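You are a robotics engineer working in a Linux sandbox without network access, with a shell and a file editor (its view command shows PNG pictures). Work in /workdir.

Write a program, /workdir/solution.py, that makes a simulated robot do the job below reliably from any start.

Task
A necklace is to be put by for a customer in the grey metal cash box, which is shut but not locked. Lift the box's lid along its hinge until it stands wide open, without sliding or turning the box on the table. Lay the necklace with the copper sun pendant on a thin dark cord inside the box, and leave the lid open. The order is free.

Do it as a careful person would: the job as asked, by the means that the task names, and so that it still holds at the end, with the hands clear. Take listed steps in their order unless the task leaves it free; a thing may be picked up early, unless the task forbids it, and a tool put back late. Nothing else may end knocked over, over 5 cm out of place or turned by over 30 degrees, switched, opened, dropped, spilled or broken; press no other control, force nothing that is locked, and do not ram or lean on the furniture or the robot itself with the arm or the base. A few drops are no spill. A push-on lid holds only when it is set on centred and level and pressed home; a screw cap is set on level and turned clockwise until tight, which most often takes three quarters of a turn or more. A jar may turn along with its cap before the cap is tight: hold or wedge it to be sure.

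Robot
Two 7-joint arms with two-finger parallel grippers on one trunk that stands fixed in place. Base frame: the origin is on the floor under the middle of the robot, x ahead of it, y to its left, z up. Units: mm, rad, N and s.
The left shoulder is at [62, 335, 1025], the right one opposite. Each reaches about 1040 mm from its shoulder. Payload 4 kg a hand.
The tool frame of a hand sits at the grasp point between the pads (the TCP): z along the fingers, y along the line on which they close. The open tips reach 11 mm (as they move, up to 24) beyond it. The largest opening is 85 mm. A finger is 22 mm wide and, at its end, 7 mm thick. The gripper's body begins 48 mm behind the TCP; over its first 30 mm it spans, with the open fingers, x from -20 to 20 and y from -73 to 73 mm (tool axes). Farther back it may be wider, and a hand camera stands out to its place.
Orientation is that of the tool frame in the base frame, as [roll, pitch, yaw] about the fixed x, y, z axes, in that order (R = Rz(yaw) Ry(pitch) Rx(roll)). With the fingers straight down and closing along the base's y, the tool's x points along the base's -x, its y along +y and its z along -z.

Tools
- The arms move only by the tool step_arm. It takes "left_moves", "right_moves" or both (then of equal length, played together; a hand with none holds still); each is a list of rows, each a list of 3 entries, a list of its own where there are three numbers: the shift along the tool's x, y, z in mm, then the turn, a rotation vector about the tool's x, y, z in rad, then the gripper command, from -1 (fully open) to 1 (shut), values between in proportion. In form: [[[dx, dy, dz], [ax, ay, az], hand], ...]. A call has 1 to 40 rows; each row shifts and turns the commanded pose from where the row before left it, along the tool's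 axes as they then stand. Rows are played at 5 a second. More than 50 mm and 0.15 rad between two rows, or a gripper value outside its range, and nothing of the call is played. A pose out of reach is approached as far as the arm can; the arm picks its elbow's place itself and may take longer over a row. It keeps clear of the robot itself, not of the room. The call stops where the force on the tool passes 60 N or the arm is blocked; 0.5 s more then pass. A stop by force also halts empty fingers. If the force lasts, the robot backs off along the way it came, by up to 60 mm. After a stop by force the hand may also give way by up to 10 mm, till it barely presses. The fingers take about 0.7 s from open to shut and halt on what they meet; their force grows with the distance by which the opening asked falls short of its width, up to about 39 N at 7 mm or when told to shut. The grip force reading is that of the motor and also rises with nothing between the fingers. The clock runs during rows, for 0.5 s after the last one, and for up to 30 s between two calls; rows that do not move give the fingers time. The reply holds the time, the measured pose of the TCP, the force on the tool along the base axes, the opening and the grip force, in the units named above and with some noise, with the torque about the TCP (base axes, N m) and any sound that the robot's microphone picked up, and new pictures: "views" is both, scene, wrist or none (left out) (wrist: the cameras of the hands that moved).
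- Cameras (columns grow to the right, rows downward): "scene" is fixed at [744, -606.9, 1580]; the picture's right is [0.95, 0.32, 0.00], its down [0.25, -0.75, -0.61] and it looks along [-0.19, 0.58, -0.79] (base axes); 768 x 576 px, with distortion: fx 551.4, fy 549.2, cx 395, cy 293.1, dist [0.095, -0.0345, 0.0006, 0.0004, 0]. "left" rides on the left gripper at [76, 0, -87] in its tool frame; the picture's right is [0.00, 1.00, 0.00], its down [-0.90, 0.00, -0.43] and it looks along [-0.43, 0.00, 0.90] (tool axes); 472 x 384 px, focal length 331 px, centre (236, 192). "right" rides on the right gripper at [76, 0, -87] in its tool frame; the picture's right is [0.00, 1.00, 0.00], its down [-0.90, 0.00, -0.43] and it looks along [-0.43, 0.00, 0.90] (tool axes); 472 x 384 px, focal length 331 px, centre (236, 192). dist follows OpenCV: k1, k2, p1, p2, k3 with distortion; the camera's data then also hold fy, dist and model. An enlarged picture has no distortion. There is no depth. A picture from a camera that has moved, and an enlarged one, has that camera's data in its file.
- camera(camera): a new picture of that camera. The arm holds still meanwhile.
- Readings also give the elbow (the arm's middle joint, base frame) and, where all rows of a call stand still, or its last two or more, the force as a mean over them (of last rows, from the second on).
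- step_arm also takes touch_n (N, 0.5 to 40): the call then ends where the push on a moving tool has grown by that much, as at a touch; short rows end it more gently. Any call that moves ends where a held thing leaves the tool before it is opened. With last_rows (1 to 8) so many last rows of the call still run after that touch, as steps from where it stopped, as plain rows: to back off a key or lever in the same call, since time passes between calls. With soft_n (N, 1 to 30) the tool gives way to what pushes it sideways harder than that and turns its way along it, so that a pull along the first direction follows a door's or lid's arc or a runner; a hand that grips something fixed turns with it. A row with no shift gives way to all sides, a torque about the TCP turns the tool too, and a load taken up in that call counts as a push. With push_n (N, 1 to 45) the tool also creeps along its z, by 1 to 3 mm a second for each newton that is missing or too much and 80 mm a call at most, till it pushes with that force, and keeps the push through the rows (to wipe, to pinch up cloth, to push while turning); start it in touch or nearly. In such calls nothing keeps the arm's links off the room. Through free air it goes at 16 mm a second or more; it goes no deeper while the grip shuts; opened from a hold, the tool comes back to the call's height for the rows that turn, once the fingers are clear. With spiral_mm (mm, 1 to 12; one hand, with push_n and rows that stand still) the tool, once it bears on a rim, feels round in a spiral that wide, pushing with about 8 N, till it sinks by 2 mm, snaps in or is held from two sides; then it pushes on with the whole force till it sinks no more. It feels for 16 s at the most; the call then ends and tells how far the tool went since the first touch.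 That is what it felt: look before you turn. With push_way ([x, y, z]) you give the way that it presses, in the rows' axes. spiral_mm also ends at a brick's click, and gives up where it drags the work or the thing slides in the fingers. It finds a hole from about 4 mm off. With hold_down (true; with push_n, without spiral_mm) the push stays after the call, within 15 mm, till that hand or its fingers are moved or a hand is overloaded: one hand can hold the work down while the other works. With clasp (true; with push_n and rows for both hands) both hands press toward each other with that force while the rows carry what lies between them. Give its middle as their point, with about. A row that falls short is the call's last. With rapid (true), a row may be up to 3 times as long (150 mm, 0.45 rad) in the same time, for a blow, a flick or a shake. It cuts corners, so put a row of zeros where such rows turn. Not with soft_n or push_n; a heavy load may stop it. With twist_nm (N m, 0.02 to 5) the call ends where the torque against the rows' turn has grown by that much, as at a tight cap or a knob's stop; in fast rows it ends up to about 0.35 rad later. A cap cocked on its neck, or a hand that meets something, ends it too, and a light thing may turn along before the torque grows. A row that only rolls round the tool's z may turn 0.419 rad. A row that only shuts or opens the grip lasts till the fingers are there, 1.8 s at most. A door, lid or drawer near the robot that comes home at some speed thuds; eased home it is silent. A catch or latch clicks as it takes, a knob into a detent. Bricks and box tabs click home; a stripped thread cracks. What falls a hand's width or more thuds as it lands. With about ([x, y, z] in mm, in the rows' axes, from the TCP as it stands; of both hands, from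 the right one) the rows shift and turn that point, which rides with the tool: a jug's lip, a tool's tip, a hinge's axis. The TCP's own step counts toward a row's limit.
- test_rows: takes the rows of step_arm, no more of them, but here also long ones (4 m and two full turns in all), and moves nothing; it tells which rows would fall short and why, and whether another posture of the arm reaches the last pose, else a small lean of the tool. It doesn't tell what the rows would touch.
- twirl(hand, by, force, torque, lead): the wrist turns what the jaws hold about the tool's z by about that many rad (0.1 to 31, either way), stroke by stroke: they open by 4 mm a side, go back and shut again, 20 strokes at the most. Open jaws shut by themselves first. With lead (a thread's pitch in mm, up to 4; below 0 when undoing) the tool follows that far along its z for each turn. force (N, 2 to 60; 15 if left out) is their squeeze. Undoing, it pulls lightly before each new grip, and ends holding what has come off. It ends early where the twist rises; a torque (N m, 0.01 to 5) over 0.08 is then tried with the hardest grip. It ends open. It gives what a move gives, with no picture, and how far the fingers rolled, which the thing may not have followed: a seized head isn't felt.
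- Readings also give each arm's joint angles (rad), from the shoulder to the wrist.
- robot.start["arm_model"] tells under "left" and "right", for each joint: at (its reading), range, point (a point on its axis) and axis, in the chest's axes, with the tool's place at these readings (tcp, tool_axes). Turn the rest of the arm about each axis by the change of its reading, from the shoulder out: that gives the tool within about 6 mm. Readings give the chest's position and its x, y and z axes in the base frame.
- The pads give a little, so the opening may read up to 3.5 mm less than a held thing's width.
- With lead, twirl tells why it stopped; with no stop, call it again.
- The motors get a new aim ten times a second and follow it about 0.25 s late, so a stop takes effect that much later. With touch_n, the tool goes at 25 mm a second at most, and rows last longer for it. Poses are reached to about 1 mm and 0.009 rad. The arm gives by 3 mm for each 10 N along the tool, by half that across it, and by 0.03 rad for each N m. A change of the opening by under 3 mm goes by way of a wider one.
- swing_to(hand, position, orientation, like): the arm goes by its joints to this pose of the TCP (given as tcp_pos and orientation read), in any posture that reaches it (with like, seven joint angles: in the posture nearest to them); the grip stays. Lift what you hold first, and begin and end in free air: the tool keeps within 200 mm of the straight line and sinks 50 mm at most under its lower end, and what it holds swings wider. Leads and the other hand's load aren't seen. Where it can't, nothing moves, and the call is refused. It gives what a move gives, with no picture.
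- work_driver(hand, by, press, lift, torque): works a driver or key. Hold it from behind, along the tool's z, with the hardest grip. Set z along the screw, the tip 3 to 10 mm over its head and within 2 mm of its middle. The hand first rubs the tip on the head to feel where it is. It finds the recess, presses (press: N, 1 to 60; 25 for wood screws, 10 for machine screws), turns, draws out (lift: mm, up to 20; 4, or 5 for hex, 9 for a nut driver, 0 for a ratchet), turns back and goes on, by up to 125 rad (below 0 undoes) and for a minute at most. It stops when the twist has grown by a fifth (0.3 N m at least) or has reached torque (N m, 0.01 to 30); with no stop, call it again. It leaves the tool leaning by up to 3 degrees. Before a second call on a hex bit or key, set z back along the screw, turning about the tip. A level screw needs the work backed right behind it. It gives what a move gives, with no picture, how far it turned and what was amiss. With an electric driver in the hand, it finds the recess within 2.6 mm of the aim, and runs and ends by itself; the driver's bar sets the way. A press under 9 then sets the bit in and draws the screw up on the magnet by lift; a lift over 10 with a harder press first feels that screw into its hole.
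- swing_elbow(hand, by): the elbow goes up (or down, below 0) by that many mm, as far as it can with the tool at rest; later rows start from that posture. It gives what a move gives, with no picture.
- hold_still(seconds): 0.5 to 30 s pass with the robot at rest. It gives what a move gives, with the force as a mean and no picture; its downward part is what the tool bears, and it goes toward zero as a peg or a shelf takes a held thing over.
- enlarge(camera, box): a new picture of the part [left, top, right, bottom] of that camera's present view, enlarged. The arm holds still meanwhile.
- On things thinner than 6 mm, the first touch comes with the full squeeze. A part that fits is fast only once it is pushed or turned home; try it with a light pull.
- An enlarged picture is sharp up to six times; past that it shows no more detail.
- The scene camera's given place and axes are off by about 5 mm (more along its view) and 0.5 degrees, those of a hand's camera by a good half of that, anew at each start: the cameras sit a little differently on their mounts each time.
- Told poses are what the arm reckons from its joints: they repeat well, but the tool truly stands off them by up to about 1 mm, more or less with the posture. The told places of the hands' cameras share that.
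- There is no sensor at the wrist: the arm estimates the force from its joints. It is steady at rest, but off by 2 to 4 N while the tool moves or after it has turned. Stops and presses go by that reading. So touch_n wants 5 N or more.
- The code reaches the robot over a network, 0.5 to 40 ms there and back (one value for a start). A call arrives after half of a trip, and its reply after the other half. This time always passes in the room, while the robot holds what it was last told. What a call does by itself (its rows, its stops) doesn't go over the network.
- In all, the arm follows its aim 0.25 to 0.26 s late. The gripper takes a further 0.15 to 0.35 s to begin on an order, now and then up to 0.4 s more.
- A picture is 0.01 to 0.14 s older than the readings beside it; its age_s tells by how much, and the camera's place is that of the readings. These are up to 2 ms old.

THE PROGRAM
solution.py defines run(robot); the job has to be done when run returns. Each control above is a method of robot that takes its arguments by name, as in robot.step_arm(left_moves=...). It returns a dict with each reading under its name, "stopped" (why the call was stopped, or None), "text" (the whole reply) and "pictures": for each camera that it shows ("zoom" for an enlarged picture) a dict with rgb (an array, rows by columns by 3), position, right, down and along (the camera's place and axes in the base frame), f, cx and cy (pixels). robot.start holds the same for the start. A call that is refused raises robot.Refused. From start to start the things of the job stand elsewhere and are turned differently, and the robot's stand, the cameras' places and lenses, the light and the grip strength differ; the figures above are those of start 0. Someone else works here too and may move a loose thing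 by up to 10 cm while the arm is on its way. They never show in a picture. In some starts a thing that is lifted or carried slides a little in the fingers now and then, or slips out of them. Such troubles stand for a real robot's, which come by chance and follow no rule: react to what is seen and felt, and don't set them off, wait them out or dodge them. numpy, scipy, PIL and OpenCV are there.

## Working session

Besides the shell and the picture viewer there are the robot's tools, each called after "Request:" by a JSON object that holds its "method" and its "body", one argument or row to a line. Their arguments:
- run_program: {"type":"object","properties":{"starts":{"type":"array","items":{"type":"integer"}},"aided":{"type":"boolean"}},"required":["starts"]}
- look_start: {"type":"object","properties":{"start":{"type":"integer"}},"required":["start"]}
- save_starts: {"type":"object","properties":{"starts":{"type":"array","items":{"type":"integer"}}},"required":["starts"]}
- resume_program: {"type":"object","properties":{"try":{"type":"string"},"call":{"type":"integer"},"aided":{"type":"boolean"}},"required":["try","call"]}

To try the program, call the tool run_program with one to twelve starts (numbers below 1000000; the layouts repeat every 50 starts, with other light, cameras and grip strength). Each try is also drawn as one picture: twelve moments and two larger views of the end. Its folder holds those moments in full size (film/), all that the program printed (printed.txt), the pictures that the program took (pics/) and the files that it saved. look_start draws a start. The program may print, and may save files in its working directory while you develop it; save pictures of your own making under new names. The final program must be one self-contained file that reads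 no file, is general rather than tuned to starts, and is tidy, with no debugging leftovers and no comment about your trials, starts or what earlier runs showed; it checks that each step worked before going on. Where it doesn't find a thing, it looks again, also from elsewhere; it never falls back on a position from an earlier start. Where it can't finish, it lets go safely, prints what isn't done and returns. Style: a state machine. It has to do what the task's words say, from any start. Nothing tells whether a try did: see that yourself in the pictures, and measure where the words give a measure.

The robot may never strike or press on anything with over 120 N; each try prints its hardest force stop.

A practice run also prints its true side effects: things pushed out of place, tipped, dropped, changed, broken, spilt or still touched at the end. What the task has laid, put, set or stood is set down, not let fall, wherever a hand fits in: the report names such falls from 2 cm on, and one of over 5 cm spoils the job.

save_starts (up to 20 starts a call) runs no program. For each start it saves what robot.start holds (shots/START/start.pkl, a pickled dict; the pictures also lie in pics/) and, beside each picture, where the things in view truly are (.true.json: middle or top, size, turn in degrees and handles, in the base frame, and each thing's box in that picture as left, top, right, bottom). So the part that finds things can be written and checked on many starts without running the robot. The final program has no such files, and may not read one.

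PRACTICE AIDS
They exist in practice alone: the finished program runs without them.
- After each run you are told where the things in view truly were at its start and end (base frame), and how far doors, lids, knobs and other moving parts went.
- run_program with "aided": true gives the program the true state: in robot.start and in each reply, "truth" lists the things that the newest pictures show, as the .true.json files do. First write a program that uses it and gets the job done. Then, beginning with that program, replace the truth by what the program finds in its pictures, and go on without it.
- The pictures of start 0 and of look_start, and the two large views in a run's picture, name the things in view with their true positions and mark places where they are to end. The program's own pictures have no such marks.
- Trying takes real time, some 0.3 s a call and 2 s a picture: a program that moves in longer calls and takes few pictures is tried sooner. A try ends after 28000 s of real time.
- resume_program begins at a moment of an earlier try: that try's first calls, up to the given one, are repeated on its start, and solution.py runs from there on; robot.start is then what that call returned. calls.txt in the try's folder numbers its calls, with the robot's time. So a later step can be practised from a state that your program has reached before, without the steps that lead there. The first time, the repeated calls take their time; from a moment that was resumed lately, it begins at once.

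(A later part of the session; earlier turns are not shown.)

Request:
{"method": "run_program", "body": {
  "starts": [710033,710037,710048,710019,710035,710042,710023,710049,710000,710011,710001,710027]
}}

```text
start 710033: the program ran to its end; ended at 170 s after 106 calls; force stops 0; side effects: none; picture: runs/099_start710033/film.png
truly, at the start (base frame, mm): lid of the cash box middle [722.0, -267.0, 828.0], turned to -0.0 degrees (shut 0.0, open 100.0); copper sun necklace middle [791.0, 334.0, 753.0], turned -90.0 degrees; cash box middle [725.0, -267.0, 777.0], turned 87.0 degrees; turquoise shell pendant middle [680.0, 132.0, 757.0], turned -90.0 degrees; malachite sun pendant middle [685.0, 78.0, 758.0], turned -90.0 degrees; lapis sun pendant middle [685.0, 23.0, 758.0], turned -90.0 degrees; dolphin charm middle [686.0, 153.0, 756.0], turned -90.0 degrees; green stone pendant middle [681.0, 185.0, 759.0], turned -90.0 degrees; linen liner middle [702.0, 48.0, 754.0], turned -90.0 degrees; shell charm middle [702.0, 148.0, 756.0], turned -90.0 degrees; linen liner middle [702.0, 150.0, 753.0], turned -90.0 degrees; seahorse charm middle [709.0, 158.0, 758.0], turned -90.0 degrees; copper sun charm middle [716.0, 135.0, 758.0], turned -90.0 degrees; fish bead middle [726.0, 112.0, 757.0], turned -90.0 degrees; garnet sun pendant middle [725.0, 50.0, 758.0], turned -90.0 degrees; lapis pendant middle [722.0, 182.0, 758.0], turned -90.0 degrees
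truly, at the end (base frame, mm): lid of the cash box middle [608.0, -262.0, 878.0], turned to 100.0 degrees (shut 0.0, open 100.0); copper sun necklace middle [708.0, -278.0, 757.0], turned -25.0 degrees; open cash box top [720.0, -268.0, 753.0], turned 87.0 degrees; cash box middle [724.0, -268.0, 777.0], turned 87.0 degrees; cash box key middle [792.0, -264.0, 785.0], turned to 90.0 degrees (shut 0.0, open 90.0); beaded ring earring middle [684.0, 378.0, 752.0], turned -90.0 degrees; wire heart earring middle [734.0, 368.0, 753.0], turned -90.0 degrees; copper bangle middle [697.0, 250.0, 756.0], turned -90.0 degrees; beaded ring earring middle [683.0, 405.0, 752.0], turned -90.0 degrees; linen liner middle [702.0, 252.0, 754.0], turned -90.0 degrees; wide plain copper ring middle [777.0, 251.0, 765.0], turned -90.0 degrees; wire heart earring middle [733.0, 403.0, 752.0], turned -90.0 degrees; jasper copper ring middle [790.0, 275.0, 757.0], turned -90.0 degrees; oval hoop earring middle [791.0, 359.0, 752.0], turned -90.0 degrees; oval hoop earring middle [788.0, 378.0, 752.0], turned -90.0 degrees; rose quartz earring middle [743.0, 455.0, 754.0], turned -90.0 degrees
truly, parts that move: lid of the cash box turns from 0 (shut) to 100 (open) degrees: -0 at the start, -0 to 100 on the way, 100 at the end; cash box key turns from 0 (shut) to 90 (open) degrees: 90 at the start, 90 to 90 on the way, 90 at the end
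approach_lid: the box is not where it was

start 710037: the program ran to its end; ended at 137 s after 89 calls; force stops 0; side effects: none; picture: runs/099_start710037/film.png
truly, at the start (base frame, mm): lid of the cash box middle [689.0, -390.0, 828.0], turned to -0.0 degrees (shut 0.0, open 100.0); copper sun necklace middle [741.0, 234.0, 753.0], turned -90.0 degrees; cash box middle [692.0, -392.0, 777.0], turned 65.0 degrees; malachite sun pendant middle [635.0, -22.0, 758.0], turned -90.0 degrees; turquoise shell pendant middle [630.0, 32.0, 757.0], turned -90.0 degrees; lapis sun pendant middle [635.0, -77.0, 758.0], turned -90.0 degrees; drop charm middle [627.0, 63.0, 756.0], turned -90.0 degrees; dolphin charm middle [636.0, 53.0, 756.0], turned -90.0 degrees; linen liner middle [652.0, -52.0, 754.0], turned -90.0 degrees; green stone pendant middle [631.0, 85.0, 759.0], turned -90.0 degrees; shell charm middle [652.0, 48.0, 756.0], turned -90.0 degrees; linen liner middle [652.0, 50.0, 753.0], turned -90.0 degrees; copper sun charm middle [666.0, 36.0, 758.0], turned -90.0 degrees; fish bead middle [676.0, 12.0, 757.0], turned -90.0 degrees; seahorse charm middle [659.0, 58.0, 758.0], turned -90.0 degrees; garnet sun pendant middle [675.0, -50.0, 758.0], turned -90.0 degrees
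truly, at the end (base frame, mm): lid of the cash box middle [585.0, -342.0, 878.0], turned to 100.0 degrees (shut 0.0, open 100.0); copper sun necklace middle [660.0, -388.0, 757.0], turned -39.0 degrees; open cash box top [686.0, -389.0, 753.0], turned 65.0 degrees; cash box middle [690.0, -391.0, 777.0], turned 65.0 degrees; cash box key middle [754.0, -413.0, 785.0], turned to 90.0 degrees (shut 0.0, open 90.0); rose quartz earring middle [693.0, 355.0, 754.0], turned -90.0 degrees; wire heart earring middle [683.0, 303.0, 752.0], turned -90.0 degrees; large hoop earring middle [742.0, 337.0, 751.0], turned -90.0 degrees; large hoop earring middle [740.0, 313.0, 751.0], turned -90.0 degrees; wire heart earring middle [684.0, 268.0, 753.0], turned -90.0 degrees; rose quartz earring middle [686.0, 409.0, 754.0], turned -90.0 degrees; fluted hoop earring middle [636.0, 360.0, 751.0], turned -90.0 degrees; beaded ring earring middle [633.0, 305.0, 752.0], turned -90.0 degrees; oval hoop earring middle [738.0, 278.0, 752.0], turned -90.0 degrees; thick hoop earring middle [769.0, 330.0, 752.0], turned -90.0 degrees; beaded ring earring middle [634.0, 278.0, 752.0], turned -90.0 degrees
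truly, parts that move: lid of the cash box turns from 0 (shut) to 100 (open) degrees: -0 at the start, -0 to 100 on the way, 100 at the end; cash box key turns from 0 (shut) to 90 (open) degrees: 90 at the start, 90 to 90 on the way, 90 at the end

start 710048: the program ran to its end; ended at 138 s after 90 calls; force stops 0; side effects: none; picture: runs/099_start710048/film.png
truly, at the start (base frame, mm): lid of the cash box middle [675.0, -254.0, 828.0], turned to -0.0 degrees (shut 0.0, open 100.0); copper sun necklace middle [741.0, 334.0, 753.0], turned -90.0 degrees; cash box middle [678.0, -254.0, 777.0], turned 94.0 degrees; turquoise shell pendant middle [630.0, 132.0, 757.0], turned -90.0 degrees; malachite sun pendant middle [635.0, 78.0, 758.0], turned -90.0 degrees; lapis sun pendant middle [635.0, 23.0, 758.0], turned -90.0 degrees; drop charm middle [627.0, 163.0, 756.0], turned -90.0 degrees; malachite stone charm middle [645.0, 117.0, 757.0], turned -90.0 degrees; dolphin charm middle [636.0, 153.0, 756.0], turned -90.0 degrees; green stone pendant middle [631.0, 185.0, 759.0], turned -90.0 degrees; linen liner middle [652.0, 48.0, 754.0], turned -90.0 degrees; shell charm middle [652.0, 148.0, 756.0], turned -90.0 degrees; linen liner middle [652.0, 150.0, 753.0], turned -90.0 degrees; seahorse charm middle [659.0, 158.0, 758.0], turned -90.0 degrees; copper sun charm middle [666.0, 135.0, 758.0], turned -90.0 degrees; fish bead middle [676.0, 112.0, 757.0], turned -90.0 degrees
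truly, at the end (base frame, mm): lid of the cash box middle [562.0, -263.0, 878.0], turned to 100.0 degrees (shut 0.0, open 100.0); copper sun necklace middle [653.0, -264.0, 757.0], turned -15.0 degrees; open cash box top [673.0, -255.0, 753.0], turned 94.0 degrees; cash box middle [678.0, -254.0, 777.0], turned 94.0 degrees; cash box key middle [745.0, -243.0, 785.0], turned to 90.0 degrees (shut 0.0, open 90.0); wire heart earring middle [684.0, 368.0, 753.0], turned -90.0 degrees; wide plain copper ring middle [727.0, 251.0, 765.0], turned -90.0 degrees; jasper copper ring middle [740.0, 275.0, 757.0], turned -90.0 degrees; oval hoop earring middle [741.0, 359.0, 752.0], turned -90.0 degrees; oval hoop earring middle [738.0, 378.0, 752.0], turned -90.0 degrees; wire heart earring middle [683.0, 403.0, 752.0], turned -90.0 degrees; beaded ring earring middle [634.0, 378.0, 752.0], turned -90.0 degrees; copper bangle middle [647.0, 250.0, 756.0], turned -90.0 degrees; carnelian copper ring middle [788.0, 263.0, 766.0], turned -91.0 degrees; linen liner middle [652.0, 252.0, 754.0], turned -90.0 degrees; amethyst copper ring middle [747.0, 248.0, 757.0], turned -90.0 degrees
truly, parts that move: lid of the cash box turns from 0 (shut) to 100 (open) degrees: -0 at the start, -0 to 100 on the way, 100 at the end; cash box key turns from 0 (shut) to 90 (open) degrees: 90 at the start, 90 to 90 on the way, 90 at the end

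start 710019: the program ran to its end; ended at 144 s after 83 calls; force stops 0; side effects: none; picture: runs/099_start710019/film.png
truly, at the start (base frame, mm): lid of the cash box middle [624.0, -358.0, 828.0], turned to -0.0 degrees (shut 0.0, open 100.0); copper sun necklace middle [691.0, 284.0, 753.0], turned -90.0 degrees; cash box middle [620.0, -358.0, 777.0], turned -94.0 degrees; cash box key middle [553.0, -361.0, 785.0], turned to 90.0 degrees (shut 0.0, open 90.0); lapis sun pendant middle [585.0, -27.0, 758.0], turned -90.0 degrees; malachite sun pendant middle [585.0, 28.0, 758.0], turned -90.0 degrees; turquoise shell pendant middle [580.0, 82.0, 757.0], turned -90.0 degrees; linen liner middle [602.0, -2.0, 754.0], turned -90.0 degrees; dolphin charm middle [586.0, 103.0, 756.0], turned -90.0 degrees; green stone pendant middle [581.0, 135.0, 759.0], turned -90.0 degrees; garnet sun pendant middle [625.0, 0.0, 758.0], turned -90.0 degrees; shell charm middle [602.0, 98.0, 756.0], turned -90.0 degrees; linen liner middle [602.0, 100.0, 753.0], turned -90.0 degrees; fish bead middle [626.0, 62.0, 757.0], turned -90.0 degrees; copper sun charm middle [616.0, 85.0, 758.0], turned -90.0 degrees; seahorse charm middle [609.0, 108.0, 758.0], turned -90.0 degrees
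truly, at the end (base frame, mm): lid of the cash box middle [737.0, -365.0, 878.0], turned to 100.0 degrees (shut 0.0, open 100.0); copper sun necklace middle [593.0, -363.0, 757.0], turned -16.0 degrees; open cash box top [625.0, -358.0, 753.0], turned -93.0 degrees; cash box middle [621.0, -358.0, 777.0], turned -93.0 degrees; cash box key middle [553.0, -361.0, 785.0], turned to 90.0 degrees (shut 0.0, open 90.0); oval hoop earring middle [688.0, 328.0, 752.0], turned -90.0 degrees; oval hoop earring middle [691.0, 309.0, 752.0], turned -90.0 degrees; wire heart earring middle [634.0, 318.0, 753.0], turned -90.0 degrees; wire heart earring middle [633.0, 353.0, 752.0], turned -90.0 degrees; round hoop earring middle [751.0, 358.0, 752.0], turned -90.0 degrees; triangle hoop earring middle [756.0, 300.0, 751.0], turned -90.0 degrees; rose quartz earring middle [643.0, 405.0, 754.0], turned -90.0 degrees; carnelian copper ring middle [738.0, 213.0, 766.0], turned -91.0 degrees; narrow plain copper ring middle [751.0, 232.0, 760.0], turned -90.0 degrees; jasper copper ring middle [690.0, 225.0, 757.0], turned -90.0 degrees; wide plain copper ring middle [677.0, 201.0, 765.0], turned -90.0 degrees
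truly, parts that move: lid of the cash box turns from 0 (shut) to 100 (open) degrees: -0 at the start, -0 to 100 on the way, 100 at the end; cash box key turns from 0 (shut) to 90 (open) degrees: 90 at the start, 90 to 90 on the way, 90 at the end

start 710035: the program ran to its end; ended at 162 s after 90 calls; force stops 0; side effects: none; picture: runs/099_start710035/film.png
truly, at the start (base frame, mm): lid of the cash box middle [742.0, -417.0, 828.0], turned to -0.0 degrees (shut 0.0, open 100.0); copper sun necklace middle [791.0, 284.0, 753.0], turned -90.0 degrees; cash box middle [740.0, -419.0, 777.0], turned -47.0 degrees; cash box key middle [695.0, -470.0, 785.0], turned to 90.0 degrees (shut 0.0, open 90.0); turquoise shell pendant middle [680.0, 82.0, 757.0], turned -90.0 degrees; malachite sun pendant middle [685.0, 28.0, 758.0], turned -90.0 degrees; lapis sun pendant middle [685.0, -27.0, 758.0], turned -90.0 degrees; green stone pendant middle [681.0, 135.0, 759.0], turned -90.0 degrees; dolphin charm middle [686.0, 103.0, 756.0], turned -90.0 degrees; linen liner middle [702.0, -2.0, 754.0], turned -90.0 degrees; shell charm middle [702.0, 98.0, 756.0], turned -90.0 degrees; linen liner middle [702.0, 100.0, 753.0], turned -90.0 degrees; seahorse charm middle [709.0, 108.0, 758.0], turned -90.0 degrees; copper sun charm middle [716.0, 86.0, 758.0], turned -90.0 degrees; fish bead middle [726.0, 62.0, 757.0], turned -90.0 degrees; garnet sun pendant middle [725.0, 0.0, 758.0], turned -90.0 degrees
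truly, at the end (base frame, mm): lid of the cash box middle [825.0, -340.0, 878.0], turned to 100.0 degrees (shut 0.0, open 100.0); copper sun necklace middle [727.0, -413.0, 757.0], turned -105.0 degrees; open cash box top [743.0, -416.0, 753.0], turned -47.0 degrees; cash box middle [740.0, -419.0, 777.0], turned -47.0 degrees; cash box key middle [695.0, -470.0, 785.0], turned to 90.0 degrees (shut 0.0, open 90.0); beaded ring earring middle [684.0, 328.0, 752.0], turned -90.0 degrees; beaded ring earring middle [683.0, 355.0, 752.0], turned -90.0 degrees; wire heart earring middle [734.0, 318.0, 753.0], turned -90.0 degrees; wire heart earring middle [733.0, 353.0, 752.0], turned -90.0 degrees; rose quartz earring middle [743.0, 405.0, 754.0], turned -90.0 degrees; fluted hoop earring middle [686.0, 410.0, 751.0], turned -90.0 degrees; oval hoop earring middle [788.0, 328.0, 752.0], turned -90.0 degrees; oval hoop earring middle [791.0, 309.0, 752.0], turned -90.0 degrees; fluted hoop earring middle [688.0, 442.0, 751.0], turned -90.0 degrees; copper bangle middle [697.0, 200.0, 756.0], turned -90.0 degrees; rose quartz earring middle [736.0, 459.0, 754.0], turned -90.0 degrees
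truly, parts that move: lid of the cash box turns from 0 (shut) to 100 (open) degrees: -0 at the start, -0 to 100 on the way, 100 at the end; cash box key turns from 0 (shut) to 90 (open) degrees: 90 at the start, 90 to 90 on the way, 90 at the end

start 710042: the program ran to its end; ended at 153 s after 91 calls; force stops 0; side effects: none; picture: runs/099_start710042/film.png
truly, at the start (base frame, mm): lid of the cash box middle [679.0, -388.0, 828.0], turned to -0.0 degrees (shut 0.0, open 100.0); copper sun necklace middle [741.0, 234.0, 753.0], turned -90.0 degrees; cash box middle [675.0, -389.0, 777.0], turned -78.0 degrees; cash box key middle [611.0, -411.0, 785.0], turned to 90.0 degrees (shut 0.0, open 90.0); turquoise shell pendant middle [630.0, 32.0, 757.0], turned -90.0 degrees; green stone pendant middle [631.0, 85.0, 759.0], turned -90.0 degrees; drop charm middle [627.0, 63.0, 756.0], turned -90.0 degrees; dolphin charm middle [636.0, 53.0, 756.0], turned -90.0 degrees; shell charm middle [652.0, 48.0, 756.0], turned -90.0 degrees; seahorse charm middle [659.0, 58.0, 758.0], turned -90.0 degrees; malachite sun pendant middle [635.0, -22.0, 758.0], turned -90.0 degrees; linen liner middle [652.0, 50.0, 753.0], turned -90.0 degrees; copper sun charm middle [666.0, 35.0, 758.0], turned -90.0 degrees; lapis pendant middle [672.0, 82.0, 758.0], turned -90.0 degrees; fish bead middle [676.0, 12.0, 757.0], turned -90.0 degrees; copper bangle middle [647.0, 150.0, 756.0], turned -90.0 degrees
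truly, at the end (base frame, mm): lid of the cash box middle [789.0, -364.0, 878.0], turned to 100.0 degrees (shut 0.0, open 100.0); copper sun necklace middle [670.0, -377.0, 757.0], turned -133.0 degrees; open cash box top [681.0, -388.0, 753.0], turned -77.0 degrees; cash box middle [676.0, -389.0, 777.0], turned -77.0 degrees; cash box key middle [612.0, -410.0, 785.0], turned to 90.0 degrees (shut 0.0, open 90.0); rose quartz earring middle [693.0, 355.0, 754.0], turned -90.0 degrees; wire heart earring middle [683.0, 303.0, 752.0], turned -90.0 degrees; large hoop earring middle [742.0, 337.0, 751.0], turned -90.0 degrees; large hoop earring middle [740.0, 313.0, 751.0], turned -90.0 degrees; wire heart earring middle [684.0, 268.0, 753.0], turned -90.0 degrees; rose quartz earring middle [686.0, 408.0, 754.0], turned -90.0 degrees; fluted hoop earring middle [636.0, 360.0, 751.0], turned -90.0 degrees; beaded ring earring middle [633.0, 305.0, 752.0], turned -90.0 degrees; oval hoop earring middle [738.0, 278.0, 752.0], turned -90.0 degrees; thick hoop earring middle [769.0, 330.0, 752.0], turned -90.0 degrees; fluted hoop earring middle [638.0, 391.0, 751.0], turned -90.0 degrees
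truly, parts that move: lid of the cash box turns from 0 (shut) to 100 (open) degrees: -0 at the start, -0 to 100 on the way, 100 at the end; cash box key turns from 0 (shut) to 90 (open) degrees: 90 at the start, 90 to 90 on the way, 90 at the end

start 710023: the program ran to its end; ended at 156 s after 91 calls; force stops 0; side effects: none; picture: runs/099_start710023/film.png
truly, at the start (base frame, mm): lid of the cash box middle [772.0, -343.0, 828.0], turned to -0.0 degrees (shut 0.0, open 100.0); copper sun necklace middle [791.0, 284.0, 753.0], turned -90.0 degrees; cash box middle [775.0, -342.0, 777.0], turned 108.0 degrees; malachite sun pendant middle [685.0, 28.0, 758.0], turned -90.0 degrees; turquoise shell pendant middle [680.0, 82.0, 757.0], turned -90.0 degrees; lapis sun pendant middle [685.0, -27.0, 758.0], turned -90.0 degrees; drop charm middle [677.0, 113.0, 756.0], turned -90.0 degrees; dolphin charm middle [686.0, 103.0, 756.0], turned -90.0 degrees; linen liner middle [702.0, -2.0, 754.0], turned -90.0 degrees; green stone pendant middle [681.0, 135.0, 759.0], turned -90.0 degrees; shell charm middle [702.0, 98.0, 756.0], turned -90.0 degrees; linen liner middle [702.0, 100.0, 753.0], turned -90.0 degrees; copper sun charm middle [716.0, 86.0, 758.0], turned -90.0 degrees; seahorse charm middle [709.0, 108.0, 758.0], turned -90.0 degrees; fish bead middle [726.0, 62.0, 757.0], turned -90.0 degrees; garnet sun pendant middle [725.0, 0.0, 758.0], turned -90.0 degrees
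truly, at the end (base frame, mm): lid of the cash box middle [664.0, -376.0, 878.0], turned to 100.0 degrees (shut 0.0, open 100.0); copper sun necklace middle [778.0, -331.0, 757.0], turned -137.0 degrees; open cash box top [770.0, -343.0, 753.0], turned 107.0 degrees; cash box middle [774.0, -341.0, 777.0], turned 107.0 degrees; cash box key middle [837.0, -314.0, 785.0], turned to 90.0 degrees (shut 0.0, open 90.0); jewellery brush middle [940.0, -290.0, 767.0], turned -90.0 degrees; beaded ring earring middle [684.0, 328.0, 752.0], turned -90.0 degrees; beaded ring earring middle [683.0, 355.0, 752.0], turned -90.0 degrees; wire heart earring middle [734.0, 318.0, 753.0], turned -90.0 degrees; wire heart earring middle [733.0, 353.0, 752.0], turned -90.0 degrees; turquoise wrapped pendant middle [922.0, -372.0, 754.0], turned -90.0 degrees; fluted hoop earring middle [686.0, 410.0, 751.0], turned -90.0 degrees; rose quartz earring middle [743.0, 405.0, 754.0], turned -90.0 degrees; oval hoop earring middle [788.0, 328.0, 752.0], turned -90.0 degrees; oval hoop earring middle [791.0, 309.0, 752.0], turned -90.0 degrees; large hoop earring middle [790.0, 363.0, 751.0], turned -90.0 degrees
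truly, parts that move: lid of the cash box turns from 0 (shut) to 100 (open) degrees: -0 at the start, -0 to 100 on the way, 100 at the end; cash box key turns from 0 (shut) to 90 (open) degrees: 90 at the start, 90 to 90 on the way, 90 at the end

start 710049: the program ran to its end; ended at 155 s after 89 calls; force stops 0; side effects: none; picture: runs/099_start710049/film.png
truly, at the start (base frame, mm): lid of the cash box middle [684.0, -278.0, 828.0], turned to -0.0 degrees (shut 0.0, open 100.0); copper sun necklace middle [741.0, 284.0, 753.0], turned -90.0 degrees; cash box middle [687.0, -277.0, 777.0], turned 107.0 degrees; turquoise shell pendant middle [630.0, 82.0, 757.0], turned -90.0 degrees; drop charm middle [627.0, 113.0, 756.0], turned -90.0 degrees; green stone pendant middle [631.0, 135.0, 759.0], turned -90.0 degrees; malachite sun pendant middle [635.0, 28.0, 758.0], turned -90.0 degrees; dolphin charm middle [636.0, 103.0, 756.0], turned -90.0 degrees; shell charm middle [652.0, 98.0, 756.0], turned -90.0 degrees; linen liner middle [652.0, 100.0, 753.0], turned -90.0 degrees; lapis sun pendant middle [635.0, -27.0, 758.0], turned -90.0 degrees; seahorse charm middle [659.0, 108.0, 758.0], turned -90.0 degrees; copper sun charm middle [666.0, 85.0, 758.0], turned -90.0 degrees; linen liner middle [652.0, -2.0, 754.0], turned -90.0 degrees; fish bead middle [676.0, 62.0, 757.0], turned -90.0 degrees; lapis pendant middle [672.0, 132.0, 758.0], turned -90.0 degrees
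truly, at the end (base frame, mm): lid of the cash box middle [576.0, -312.0, 878.0], turned to 100.0 degrees (shut 0.0, open 100.0); copper sun necklace middle [675.0, -265.0, 757.0], turned -127.0 degrees; open cash box top [683.0, -278.0, 753.0], turned 107.0 degrees; cash box middle [687.0, -277.0, 777.0], turned 107.0 degrees; cash box key middle [749.0, -250.0, 785.0], turned to 90.0 degrees (shut 0.0, open 90.0); wire heart earring middle [684.0, 318.0, 753.0], turned -90.0 degrees; wire heart earring middle [683.0, 353.0, 752.0], turned -90.0 degrees; oval hoop earring middle [738.0, 328.0, 752.0], turned -90.0 degrees; beaded ring earring middle [634.0, 328.0, 752.0], turned -90.0 degrees; rose quartz earring middle [693.0, 405.0, 754.0], turned -90.0 degrees; oval hoop earring middle [741.0, 309.0, 752.0], turned -90.0 degrees; beaded ring earring middle [633.0, 355.0, 752.0], turned -90.0 degrees; large hoop earring middle [741.0, 363.0, 751.0], turned -90.0 degrees; large hoop earring middle [742.0, 387.0, 751.0], turned -90.0 degrees; oblong hoop earring middle [773.0, 329.0, 751.0], turned -90.0 degrees; thick hoop earring middle [776.0, 360.0, 752.0], turned -90.0 degrees
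truly, parts that move: lid of the cash box turns from 0 (shut) to 100 (open) degrees: -0 at the start, -0 to 100 on the way, 100 at the end; cash box key turns from 0 (shut) to 90 (open) degrees: 90 at the start, 90 to 90 on the way, 90 at the end

start 710000: the program ran to its end; ended at 134 s after 84 calls; force stops 0; side effects: none; picture: runs/099_start710000/film.png
truly, at the start (base frame, mm): lid of the cash box middle [667.0, -242.0, 828.0], turned to -0.0 degrees (shut 0.0, open 100.0); copper sun necklace middle [691.0, 284.0, 753.0], turned -90.0 degrees; cash box middle [670.0, -242.0, 777.0], turned 88.0 degrees; turquoise shell pendant middle [580.0, 82.0, 757.0], turned -90.0 degrees; malachite sun pendant middle [585.0, 28.0, 758.0], turned -90.0 degrees; drop charm middle [577.0, 113.0, 756.0], turned -90.0 degrees; dolphin charm middle [586.0, 103.0, 756.0], turned -90.0 degrees; green stone pendant middle [581.0, 135.0, 759.0], turned -90.0 degrees; shell charm middle [602.0, 98.0, 756.0], turned -90.0 degrees; lapis sun pendant middle [585.0, -27.0, 758.0], turned -90.0 degrees; linen liner middle [602.0, 100.0, 753.0], turned -90.0 degrees; seahorse charm middle [609.0, 108.0, 758.0], turned -90.0 degrees; copper sun charm middle [616.0, 85.0, 758.0], turned -90.0 degrees; linen liner middle [602.0, -2.0, 754.0], turned -90.0 degrees; fish bead middle [626.0, 62.0, 757.0], turned -90.0 degrees; lapis pendant middle [622.0, 132.0, 758.0], turned -90.0 degrees
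truly, at the end (base frame, mm): lid of the cash box middle [554.0, -237.0, 878.0], turned to 100.0 degrees (shut 0.0, open 100.0); copper sun necklace middle [639.0, -250.0, 757.0], turned -19.0 degrees; open cash box top [666.0, -242.0, 753.0], turned 88.0 degrees; cash box middle [670.0, -242.0, 777.0], turned 88.0 degrees; cash box key middle [738.0, -238.0, 785.0], turned to 90.0 degrees (shut 0.0, open 90.0); jewellery brush middle [840.0, -290.0, 767.0], turned -90.0 degrees; oval hoop earring middle [688.0, 328.0, 752.0], turned -90.0 degrees; oval hoop earring middle [691.0, 309.0, 752.0], turned -90.0 degrees; large hoop earring middle [691.0, 363.0, 751.0], turned -90.0 degrees; oblong hoop earring middle [723.0, 329.0, 751.0], turned -90.0 degrees; thick hoop earring middle [726.0, 360.0, 752.0], turned -90.0 degrees; oblong hoop earring middle [726.0, 314.0, 751.0], turned -90.0 degrees; wire heart earring middle [634.0, 318.0, 753.0], turned -90.0 degrees; thick hoop earring middle [719.0, 380.0, 752.0], turned -90.0 degrees; large hoop earring middle [692.0, 387.0, 751.0], turned -90.0 degrees; wire heart earring middle [633.0, 353.0, 752.0], turned -90.0 degrees
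truly, parts that move: lid of the cash box turns from 0 (shut) to 100 (open) degrees: -0 at the start, -0 to 100 on the way, 100 at the end; cash box key turns from 0 (shut) to 90 (open) degrees: 90 at the start, 90 to 90 on the way, 90 at the end

start 710011: the program ran to its end; ended at 151 s after 85 calls; force stops 0; side effects: none; picture: runs/099_start710011/film.png
truly, at the start (base frame, mm): lid of the cash box middle [608.0, -419.0, 828.0], turned to -0.0 degrees (shut 0.0, open 100.0); copper sun necklace middle [691.0, 234.0, 753.0], turned -90.0 degrees; cash box middle [611.0, -420.0, 777.0], turned 78.0 degrees; cash box key middle [679.0, -427.0, 785.0], turned to 90.0 degrees (shut 0.0, open 90.0); turquoise shell pendant middle [580.0, 32.0, 757.0], turned -90.0 degrees; malachite sun pendant middle [585.0, -22.0, 758.0], turned -90.0 degrees; lapis sun pendant middle [585.0, -77.0, 758.0], turned -90.0 degrees; drop charm middle [577.0, 63.0, 756.0], turned -90.0 degrees; dolphin charm middle [586.0, 53.0, 756.0], turned -90.0 degrees; green stone pendant middle [581.0, 85.0, 759.0], turned -90.0 degrees; linen liner middle [602.0, -52.0, 754.0], turned -90.0 degrees; shell charm middle [602.0, 48.0, 756.0], turned -90.0 degrees; linen liner middle [602.0, 50.0, 753.0], turned -90.0 degrees; seahorse charm middle [609.0, 58.0, 758.0], turned -90.0 degrees; copper sun charm middle [616.0, 35.0, 758.0], turned -90.0 degrees; fish bead middle [626.0, 12.0, 757.0], turned -90.0 degrees
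truly, at the end (base frame, mm): lid of the cash box middle [497.0, -395.0, 878.0], turned to 100.0 degrees (shut 0.0, open 100.0); copper sun necklace middle [577.0, -421.0, 757.0], turned -26.0 degrees; open cash box top [605.0, -418.0, 753.0], turned 78.0 degrees; cash box middle [610.0, -419.0, 777.0], turned 78.0 degrees; cash box key middle [677.0, -426.0, 785.0], turned to 90.0 degrees (shut 0.0, open 90.0); large hoop earring middle [692.0, 337.0, 751.0], turned -90.0 degrees; large hoop earring middle [690.0, 313.0, 751.0], turned -90.0 degrees; thick hoop earring middle [719.0, 330.0, 752.0], turned -90.0 degrees; rose quartz earring middle [643.0, 355.0, 754.0], turned -90.0 degrees; thick hoop earring middle [726.0, 310.0, 752.0], turned -90.0 degrees; round hoop earring middle [746.0, 325.0, 752.0], turned -90.0 degrees; oval hoop earring middle [688.0, 278.0, 752.0], turned -90.0 degrees; wire heart earring middle [700.0, 395.0, 752.0], turned -90.0 degrees; wire heart earring middle [633.0, 303.0, 752.0], turned -90.0 degrees; oblong hoop earring middle [723.0, 279.0, 751.0], turned -90.0 degrees; round hoop earring middle [751.0, 308.0, 752.0], turned -90.0 degrees
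truly, parts that move: lid of the cash box turns from 0 (shut) to 100 (open) degrees: -0 at the start, -0 to 100 on the way, 100 at the end; cash box key turns from 0 (shut) to 90 (open) degrees: 90 at the start, 90 to 90 on the way, 90 at the end

start 710001: the program ran to its end; ended at 148 s after 88 calls; force stops 0; side effects: none; picture: runs/099_start710001/film.png
truly, at the start (base frame, mm): lid of the cash box middle [633.0, -314.0, 828.0], turned to -0.0 degrees (shut 0.0, open 100.0); copper sun necklace middle [691.0, 234.0, 753.0], turned -90.0 degrees; cash box middle [630.0, -315.0, 777.0], turned -74.0 degrees; cash box key middle [567.0, -341.0, 785.0], turned to 90.0 degrees (shut 0.0, open 90.0); green stone pendant middle [581.0, 85.0, 759.0], turned -90.0 degrees; drop charm middle [577.0, 63.0, 756.0], turned -90.0 degrees; turquoise shell pendant middle [580.0, 32.0, 757.0], turned -90.0 degrees; dolphin charm middle [586.0, 53.0, 756.0], turned -90.0 degrees; shell charm middle [602.0, 48.0, 756.0], turned -90.0 degrees; seahorse charm middle [609.0, 58.0, 758.0], turned -90.0 degrees; linen liner middle [602.0, 50.0, 753.0], turned -90.0 degrees; malachite sun pendant middle [585.0, -22.0, 758.0], turned -90.0 degrees; lapis pendant middle [622.0, 82.0, 758.0], turned -90.0 degrees; copper bangle middle [597.0, 150.0, 756.0], turned -90.0 degrees; copper sun charm middle [616.0, 36.0, 758.0], turned -90.0 degrees; linen liner middle [602.0, 153.0, 754.0], turned -90.0 degrees
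truly, at the end (base frame, mm): lid of the cash box middle [742.0, -283.0, 878.0], turned to 100.0 degrees (shut 0.0, open 100.0); copper sun necklace middle [628.0, -299.0, 757.0], turned -127.0 degrees; open cash box top [635.0, -314.0, 753.0], turned -74.0 degrees; cash box middle [630.0, -315.0, 777.0], turned -74.0 degrees; cash box key middle [568.0, -340.0, 785.0], turned to 90.0 degrees (shut 0.0, open 90.0); large hoop earring middle [692.0, 337.0, 751.0], turned -90.0 degrees; large hoop earring middle [690.0, 313.0, 751.0], turned -90.0 degrees; rose quartz earring middle [643.0, 355.0, 754.0], turned -90.0 degrees; thick hoop earring middle [719.0, 330.0, 752.0], turned -90.0 degrees; thick hoop earring middle [726.0, 310.0, 752.0], turned -90.0 degrees; oval hoop earring middle [688.0, 278.0, 752.0], turned -90.0 degrees; round hoop earring middle [746.0, 326.0, 752.0], turned -90.0 degrees; wire heart earring middle [700.0, 395.0, 752.0], turned -90.0 degrees; wire heart earring middle [633.0, 303.0, 752.0], turned -90.0 degrees; oblong hoop earring middle [723.0, 279.0, 751.0], turned -90.0 degrees; round hoop earring middle [751.0, 308.0, 752.0], turned -90.0 degrees
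truly, parts that move: lid of the cash box turns from 0 (shut) to 100 (open) degrees: -0 at the start, -0 to 100 on the way, 100 at the end; cash box key turns from 0 (shut) to 90 (open) degrees: 90 at the start, 90 to 90 on the way, 90 at the end

start 710027: the program ran to its end; ended at 166 s after 89 calls; force stops 0; side effects: none; picture: runs/099_start710027/film.png
truly, at the start (base frame, mm): lid of the cash box middle [605.0, -333.0, 828.0], turned to -0.0 degrees (shut 0.0, open 100.0); copper sun necklace middle [691.0, 334.0, 753.0], turned -90.0 degrees; cash box middle [601.0, -333.0, 777.0], turned -87.0 degrees; cash box key middle [535.0, -344.0, 785.0], turned to 90.0 degrees (shut 0.0, open 90.0); malachite sun pendant middle [585.0, 78.0, 758.0], turned -90.0 degrees; lapis sun pendant middle [585.0, 23.0, 758.0], turned -90.0 degrees; linen liner middle [602.0, 48.0, 754.0], turned -90.0 degrees; garnet sun pendant middle [625.0, 50.0, 758.0], turned -90.0 degrees; turquoise shell pendant middle [580.0, 132.0, 757.0], turned -90.0 degrees; fish bead middle [626.0, 112.0, 757.0], turned -90.0 degrees; copper sun charm middle [616.0, 136.0, 758.0], turned -90.0 degrees; dolphin charm middle [586.0, 153.0, 756.0], turned -90.0 degrees; shell charm middle [602.0, 148.0, 756.0], turned -90.0 degrees; drop charm middle [577.0, 163.0, 756.0], turned -90.0 degrees; linen liner middle [602.0, 150.0, 753.0], turned -90.0 degrees; seahorse charm middle [609.0, 158.0, 758.0], turned -90.0 degrees
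truly, at the end (base frame, mm): lid of the cash box middle [718.0, -326.0, 878.0], turned to 100.0 degrees (shut 0.0, open 100.0); copper sun necklace middle [599.0, -321.0, 757.0], turned -141.0 degrees; open cash box top [607.0, -333.0, 753.0], turned -87.0 degrees; cash box middle [603.0, -333.0, 777.0], turned -87.0 degrees; cash box key middle [536.0, -344.0, 785.0], turned to 90.0 degrees (shut 0.0, open 90.0); carnelian copper ring middle [738.0, 263.0, 766.0], turned -91.0 degrees; wide plain copper ring middle [677.0, 251.0, 765.0], turned -90.0 degrees; jasper copper ring middle [690.0, 276.0, 757.0], turned -90.0 degrees; oval hoop earring middle [691.0, 359.0, 752.0], turned -90.0 degrees; narrow plain copper ring middle [751.0, 283.0, 760.0], turned -90.0 degrees; oval hoop earring middle [688.0, 378.0, 752.0], turned -90.0 degrees; oblong hoop earring middle [726.0, 364.0, 751.0], turned -90.0 degrees; moonstone silver ring middle [716.0, 261.0, 757.0], turned -90.0 degrees; wire heart earring middle [634.0, 368.0, 753.0], turned -90.0 degrees; oblong hoop earring middle [723.0, 379.0, 751.0], turned -90.0 degrees; carnelian earring middle [794.0, 266.0, 772.0], turned -90.0 degrees
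truly, parts that move: lid of the cash box turns from 0 (shut) to 100 (open) degrees: -0 at the start, -0 to 100 on the way, 100 at the end; cash box key turns from 0 (shut) to 90 (open) degrees: 90 at the start, 90 to 90 on the way, 90 at the end
```

View /workdir/runs/099_start710033/film.png

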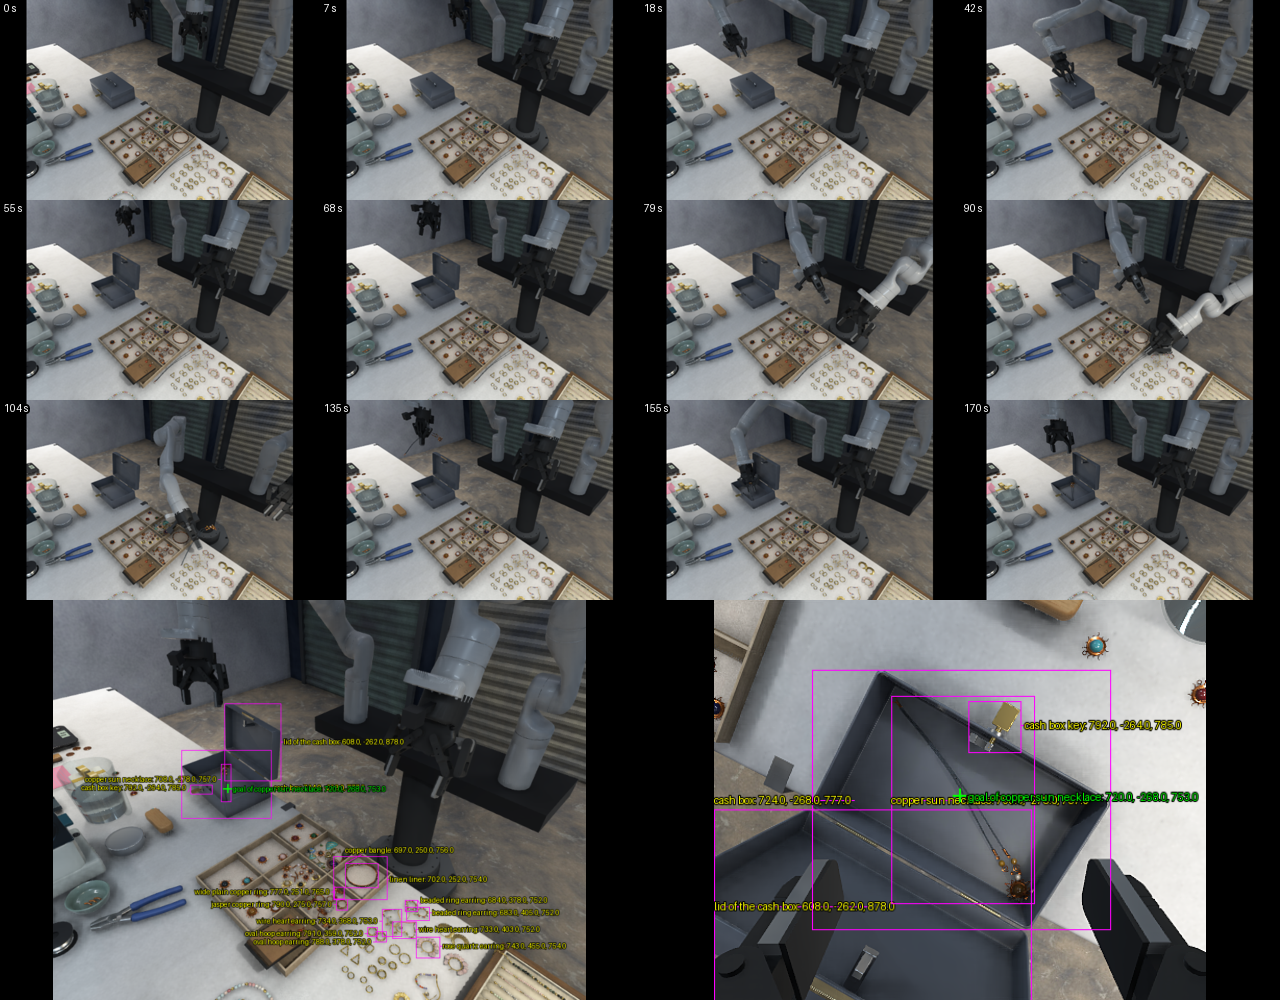

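```bash
cd /workdir; cut -c1-150 runs/099_start710033/calls.txt | head -50; ls runs/099_start710033/pics | head -40; cat runs/099_start7100*/printed.txt
```

```text
1 0.1 s camera
2 0.2 s camera
3 0.5 s camera
4 0.8 s camera
5 2.0 s test_rows
6 7.1 s step_arm
7 7.9 s step_arm
8 8.0 s test_rows
9 12.9 s step_arm
10 13.7 s step_arm
11 13.7 s camera
12 15.0 s test_rows
13 18.5 s step_arm
14 19.6 s step_arm
15 19.6 s camera
16 20.4 s step_arm
17 21.9 s step_arm
18 21.9 s test_rows
19 25.4 s step_arm
20 26.1 s step_arm
21 26.1 s camera
22 36.6 s swing_to
23 37.8 s step_arm
24 38.9 s step_arm
25 38.9 s camera
26 39.0 s test_rows
27 41.9 s step_arm
28 43.8 s step_arm
29 46.3 s step_arm
30 48.7 s step_arm
31 52.8 s step_arm
32 53.5 s step_arm
33 55.0 s step_arm
34 62.1 s swing_to
35 62.8 s step_arm
36 63.5 s step_arm
37 63.5 s camera
38 64.6 s step_arm
39 64.6 s camera
40 67.6 s enlarge
41 72.8 s swing_to
42 73.6 s step_arm
43 74.7 s step_arm
44 74.7 s test_rows
45 77.8 s step_arm
46 79.1 s step_arm
47 79.1 s camera
48 84.8 s step_arm
49 85.9 s step_arm
50 87.4 s step_arm
000_left.json
000_left.png
000_right.json
000_right.png
000_scene.json
000_scene.png
001_left.json
001_left.png
002_right.json
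002_right.png
003_right.json
003_right.png
004_scene.json
004_scene.png
013_right.json
013_right.png
018_right.json
018_right.png
025_right.json
025_right.png
030_right.json
030_right.png
046_right.json
046_right.png
048_left.json
048_left.png
049_zoom.json
049_zoom.png
059_left.json
059_left.png
072_right.json
072_right.png
079_right.json
079_right.png
085_left.json
085_left.png
086_zoom.json
086_zoom.png
088_left.json
088_left.png
approach_lid: the box is not where it was
```

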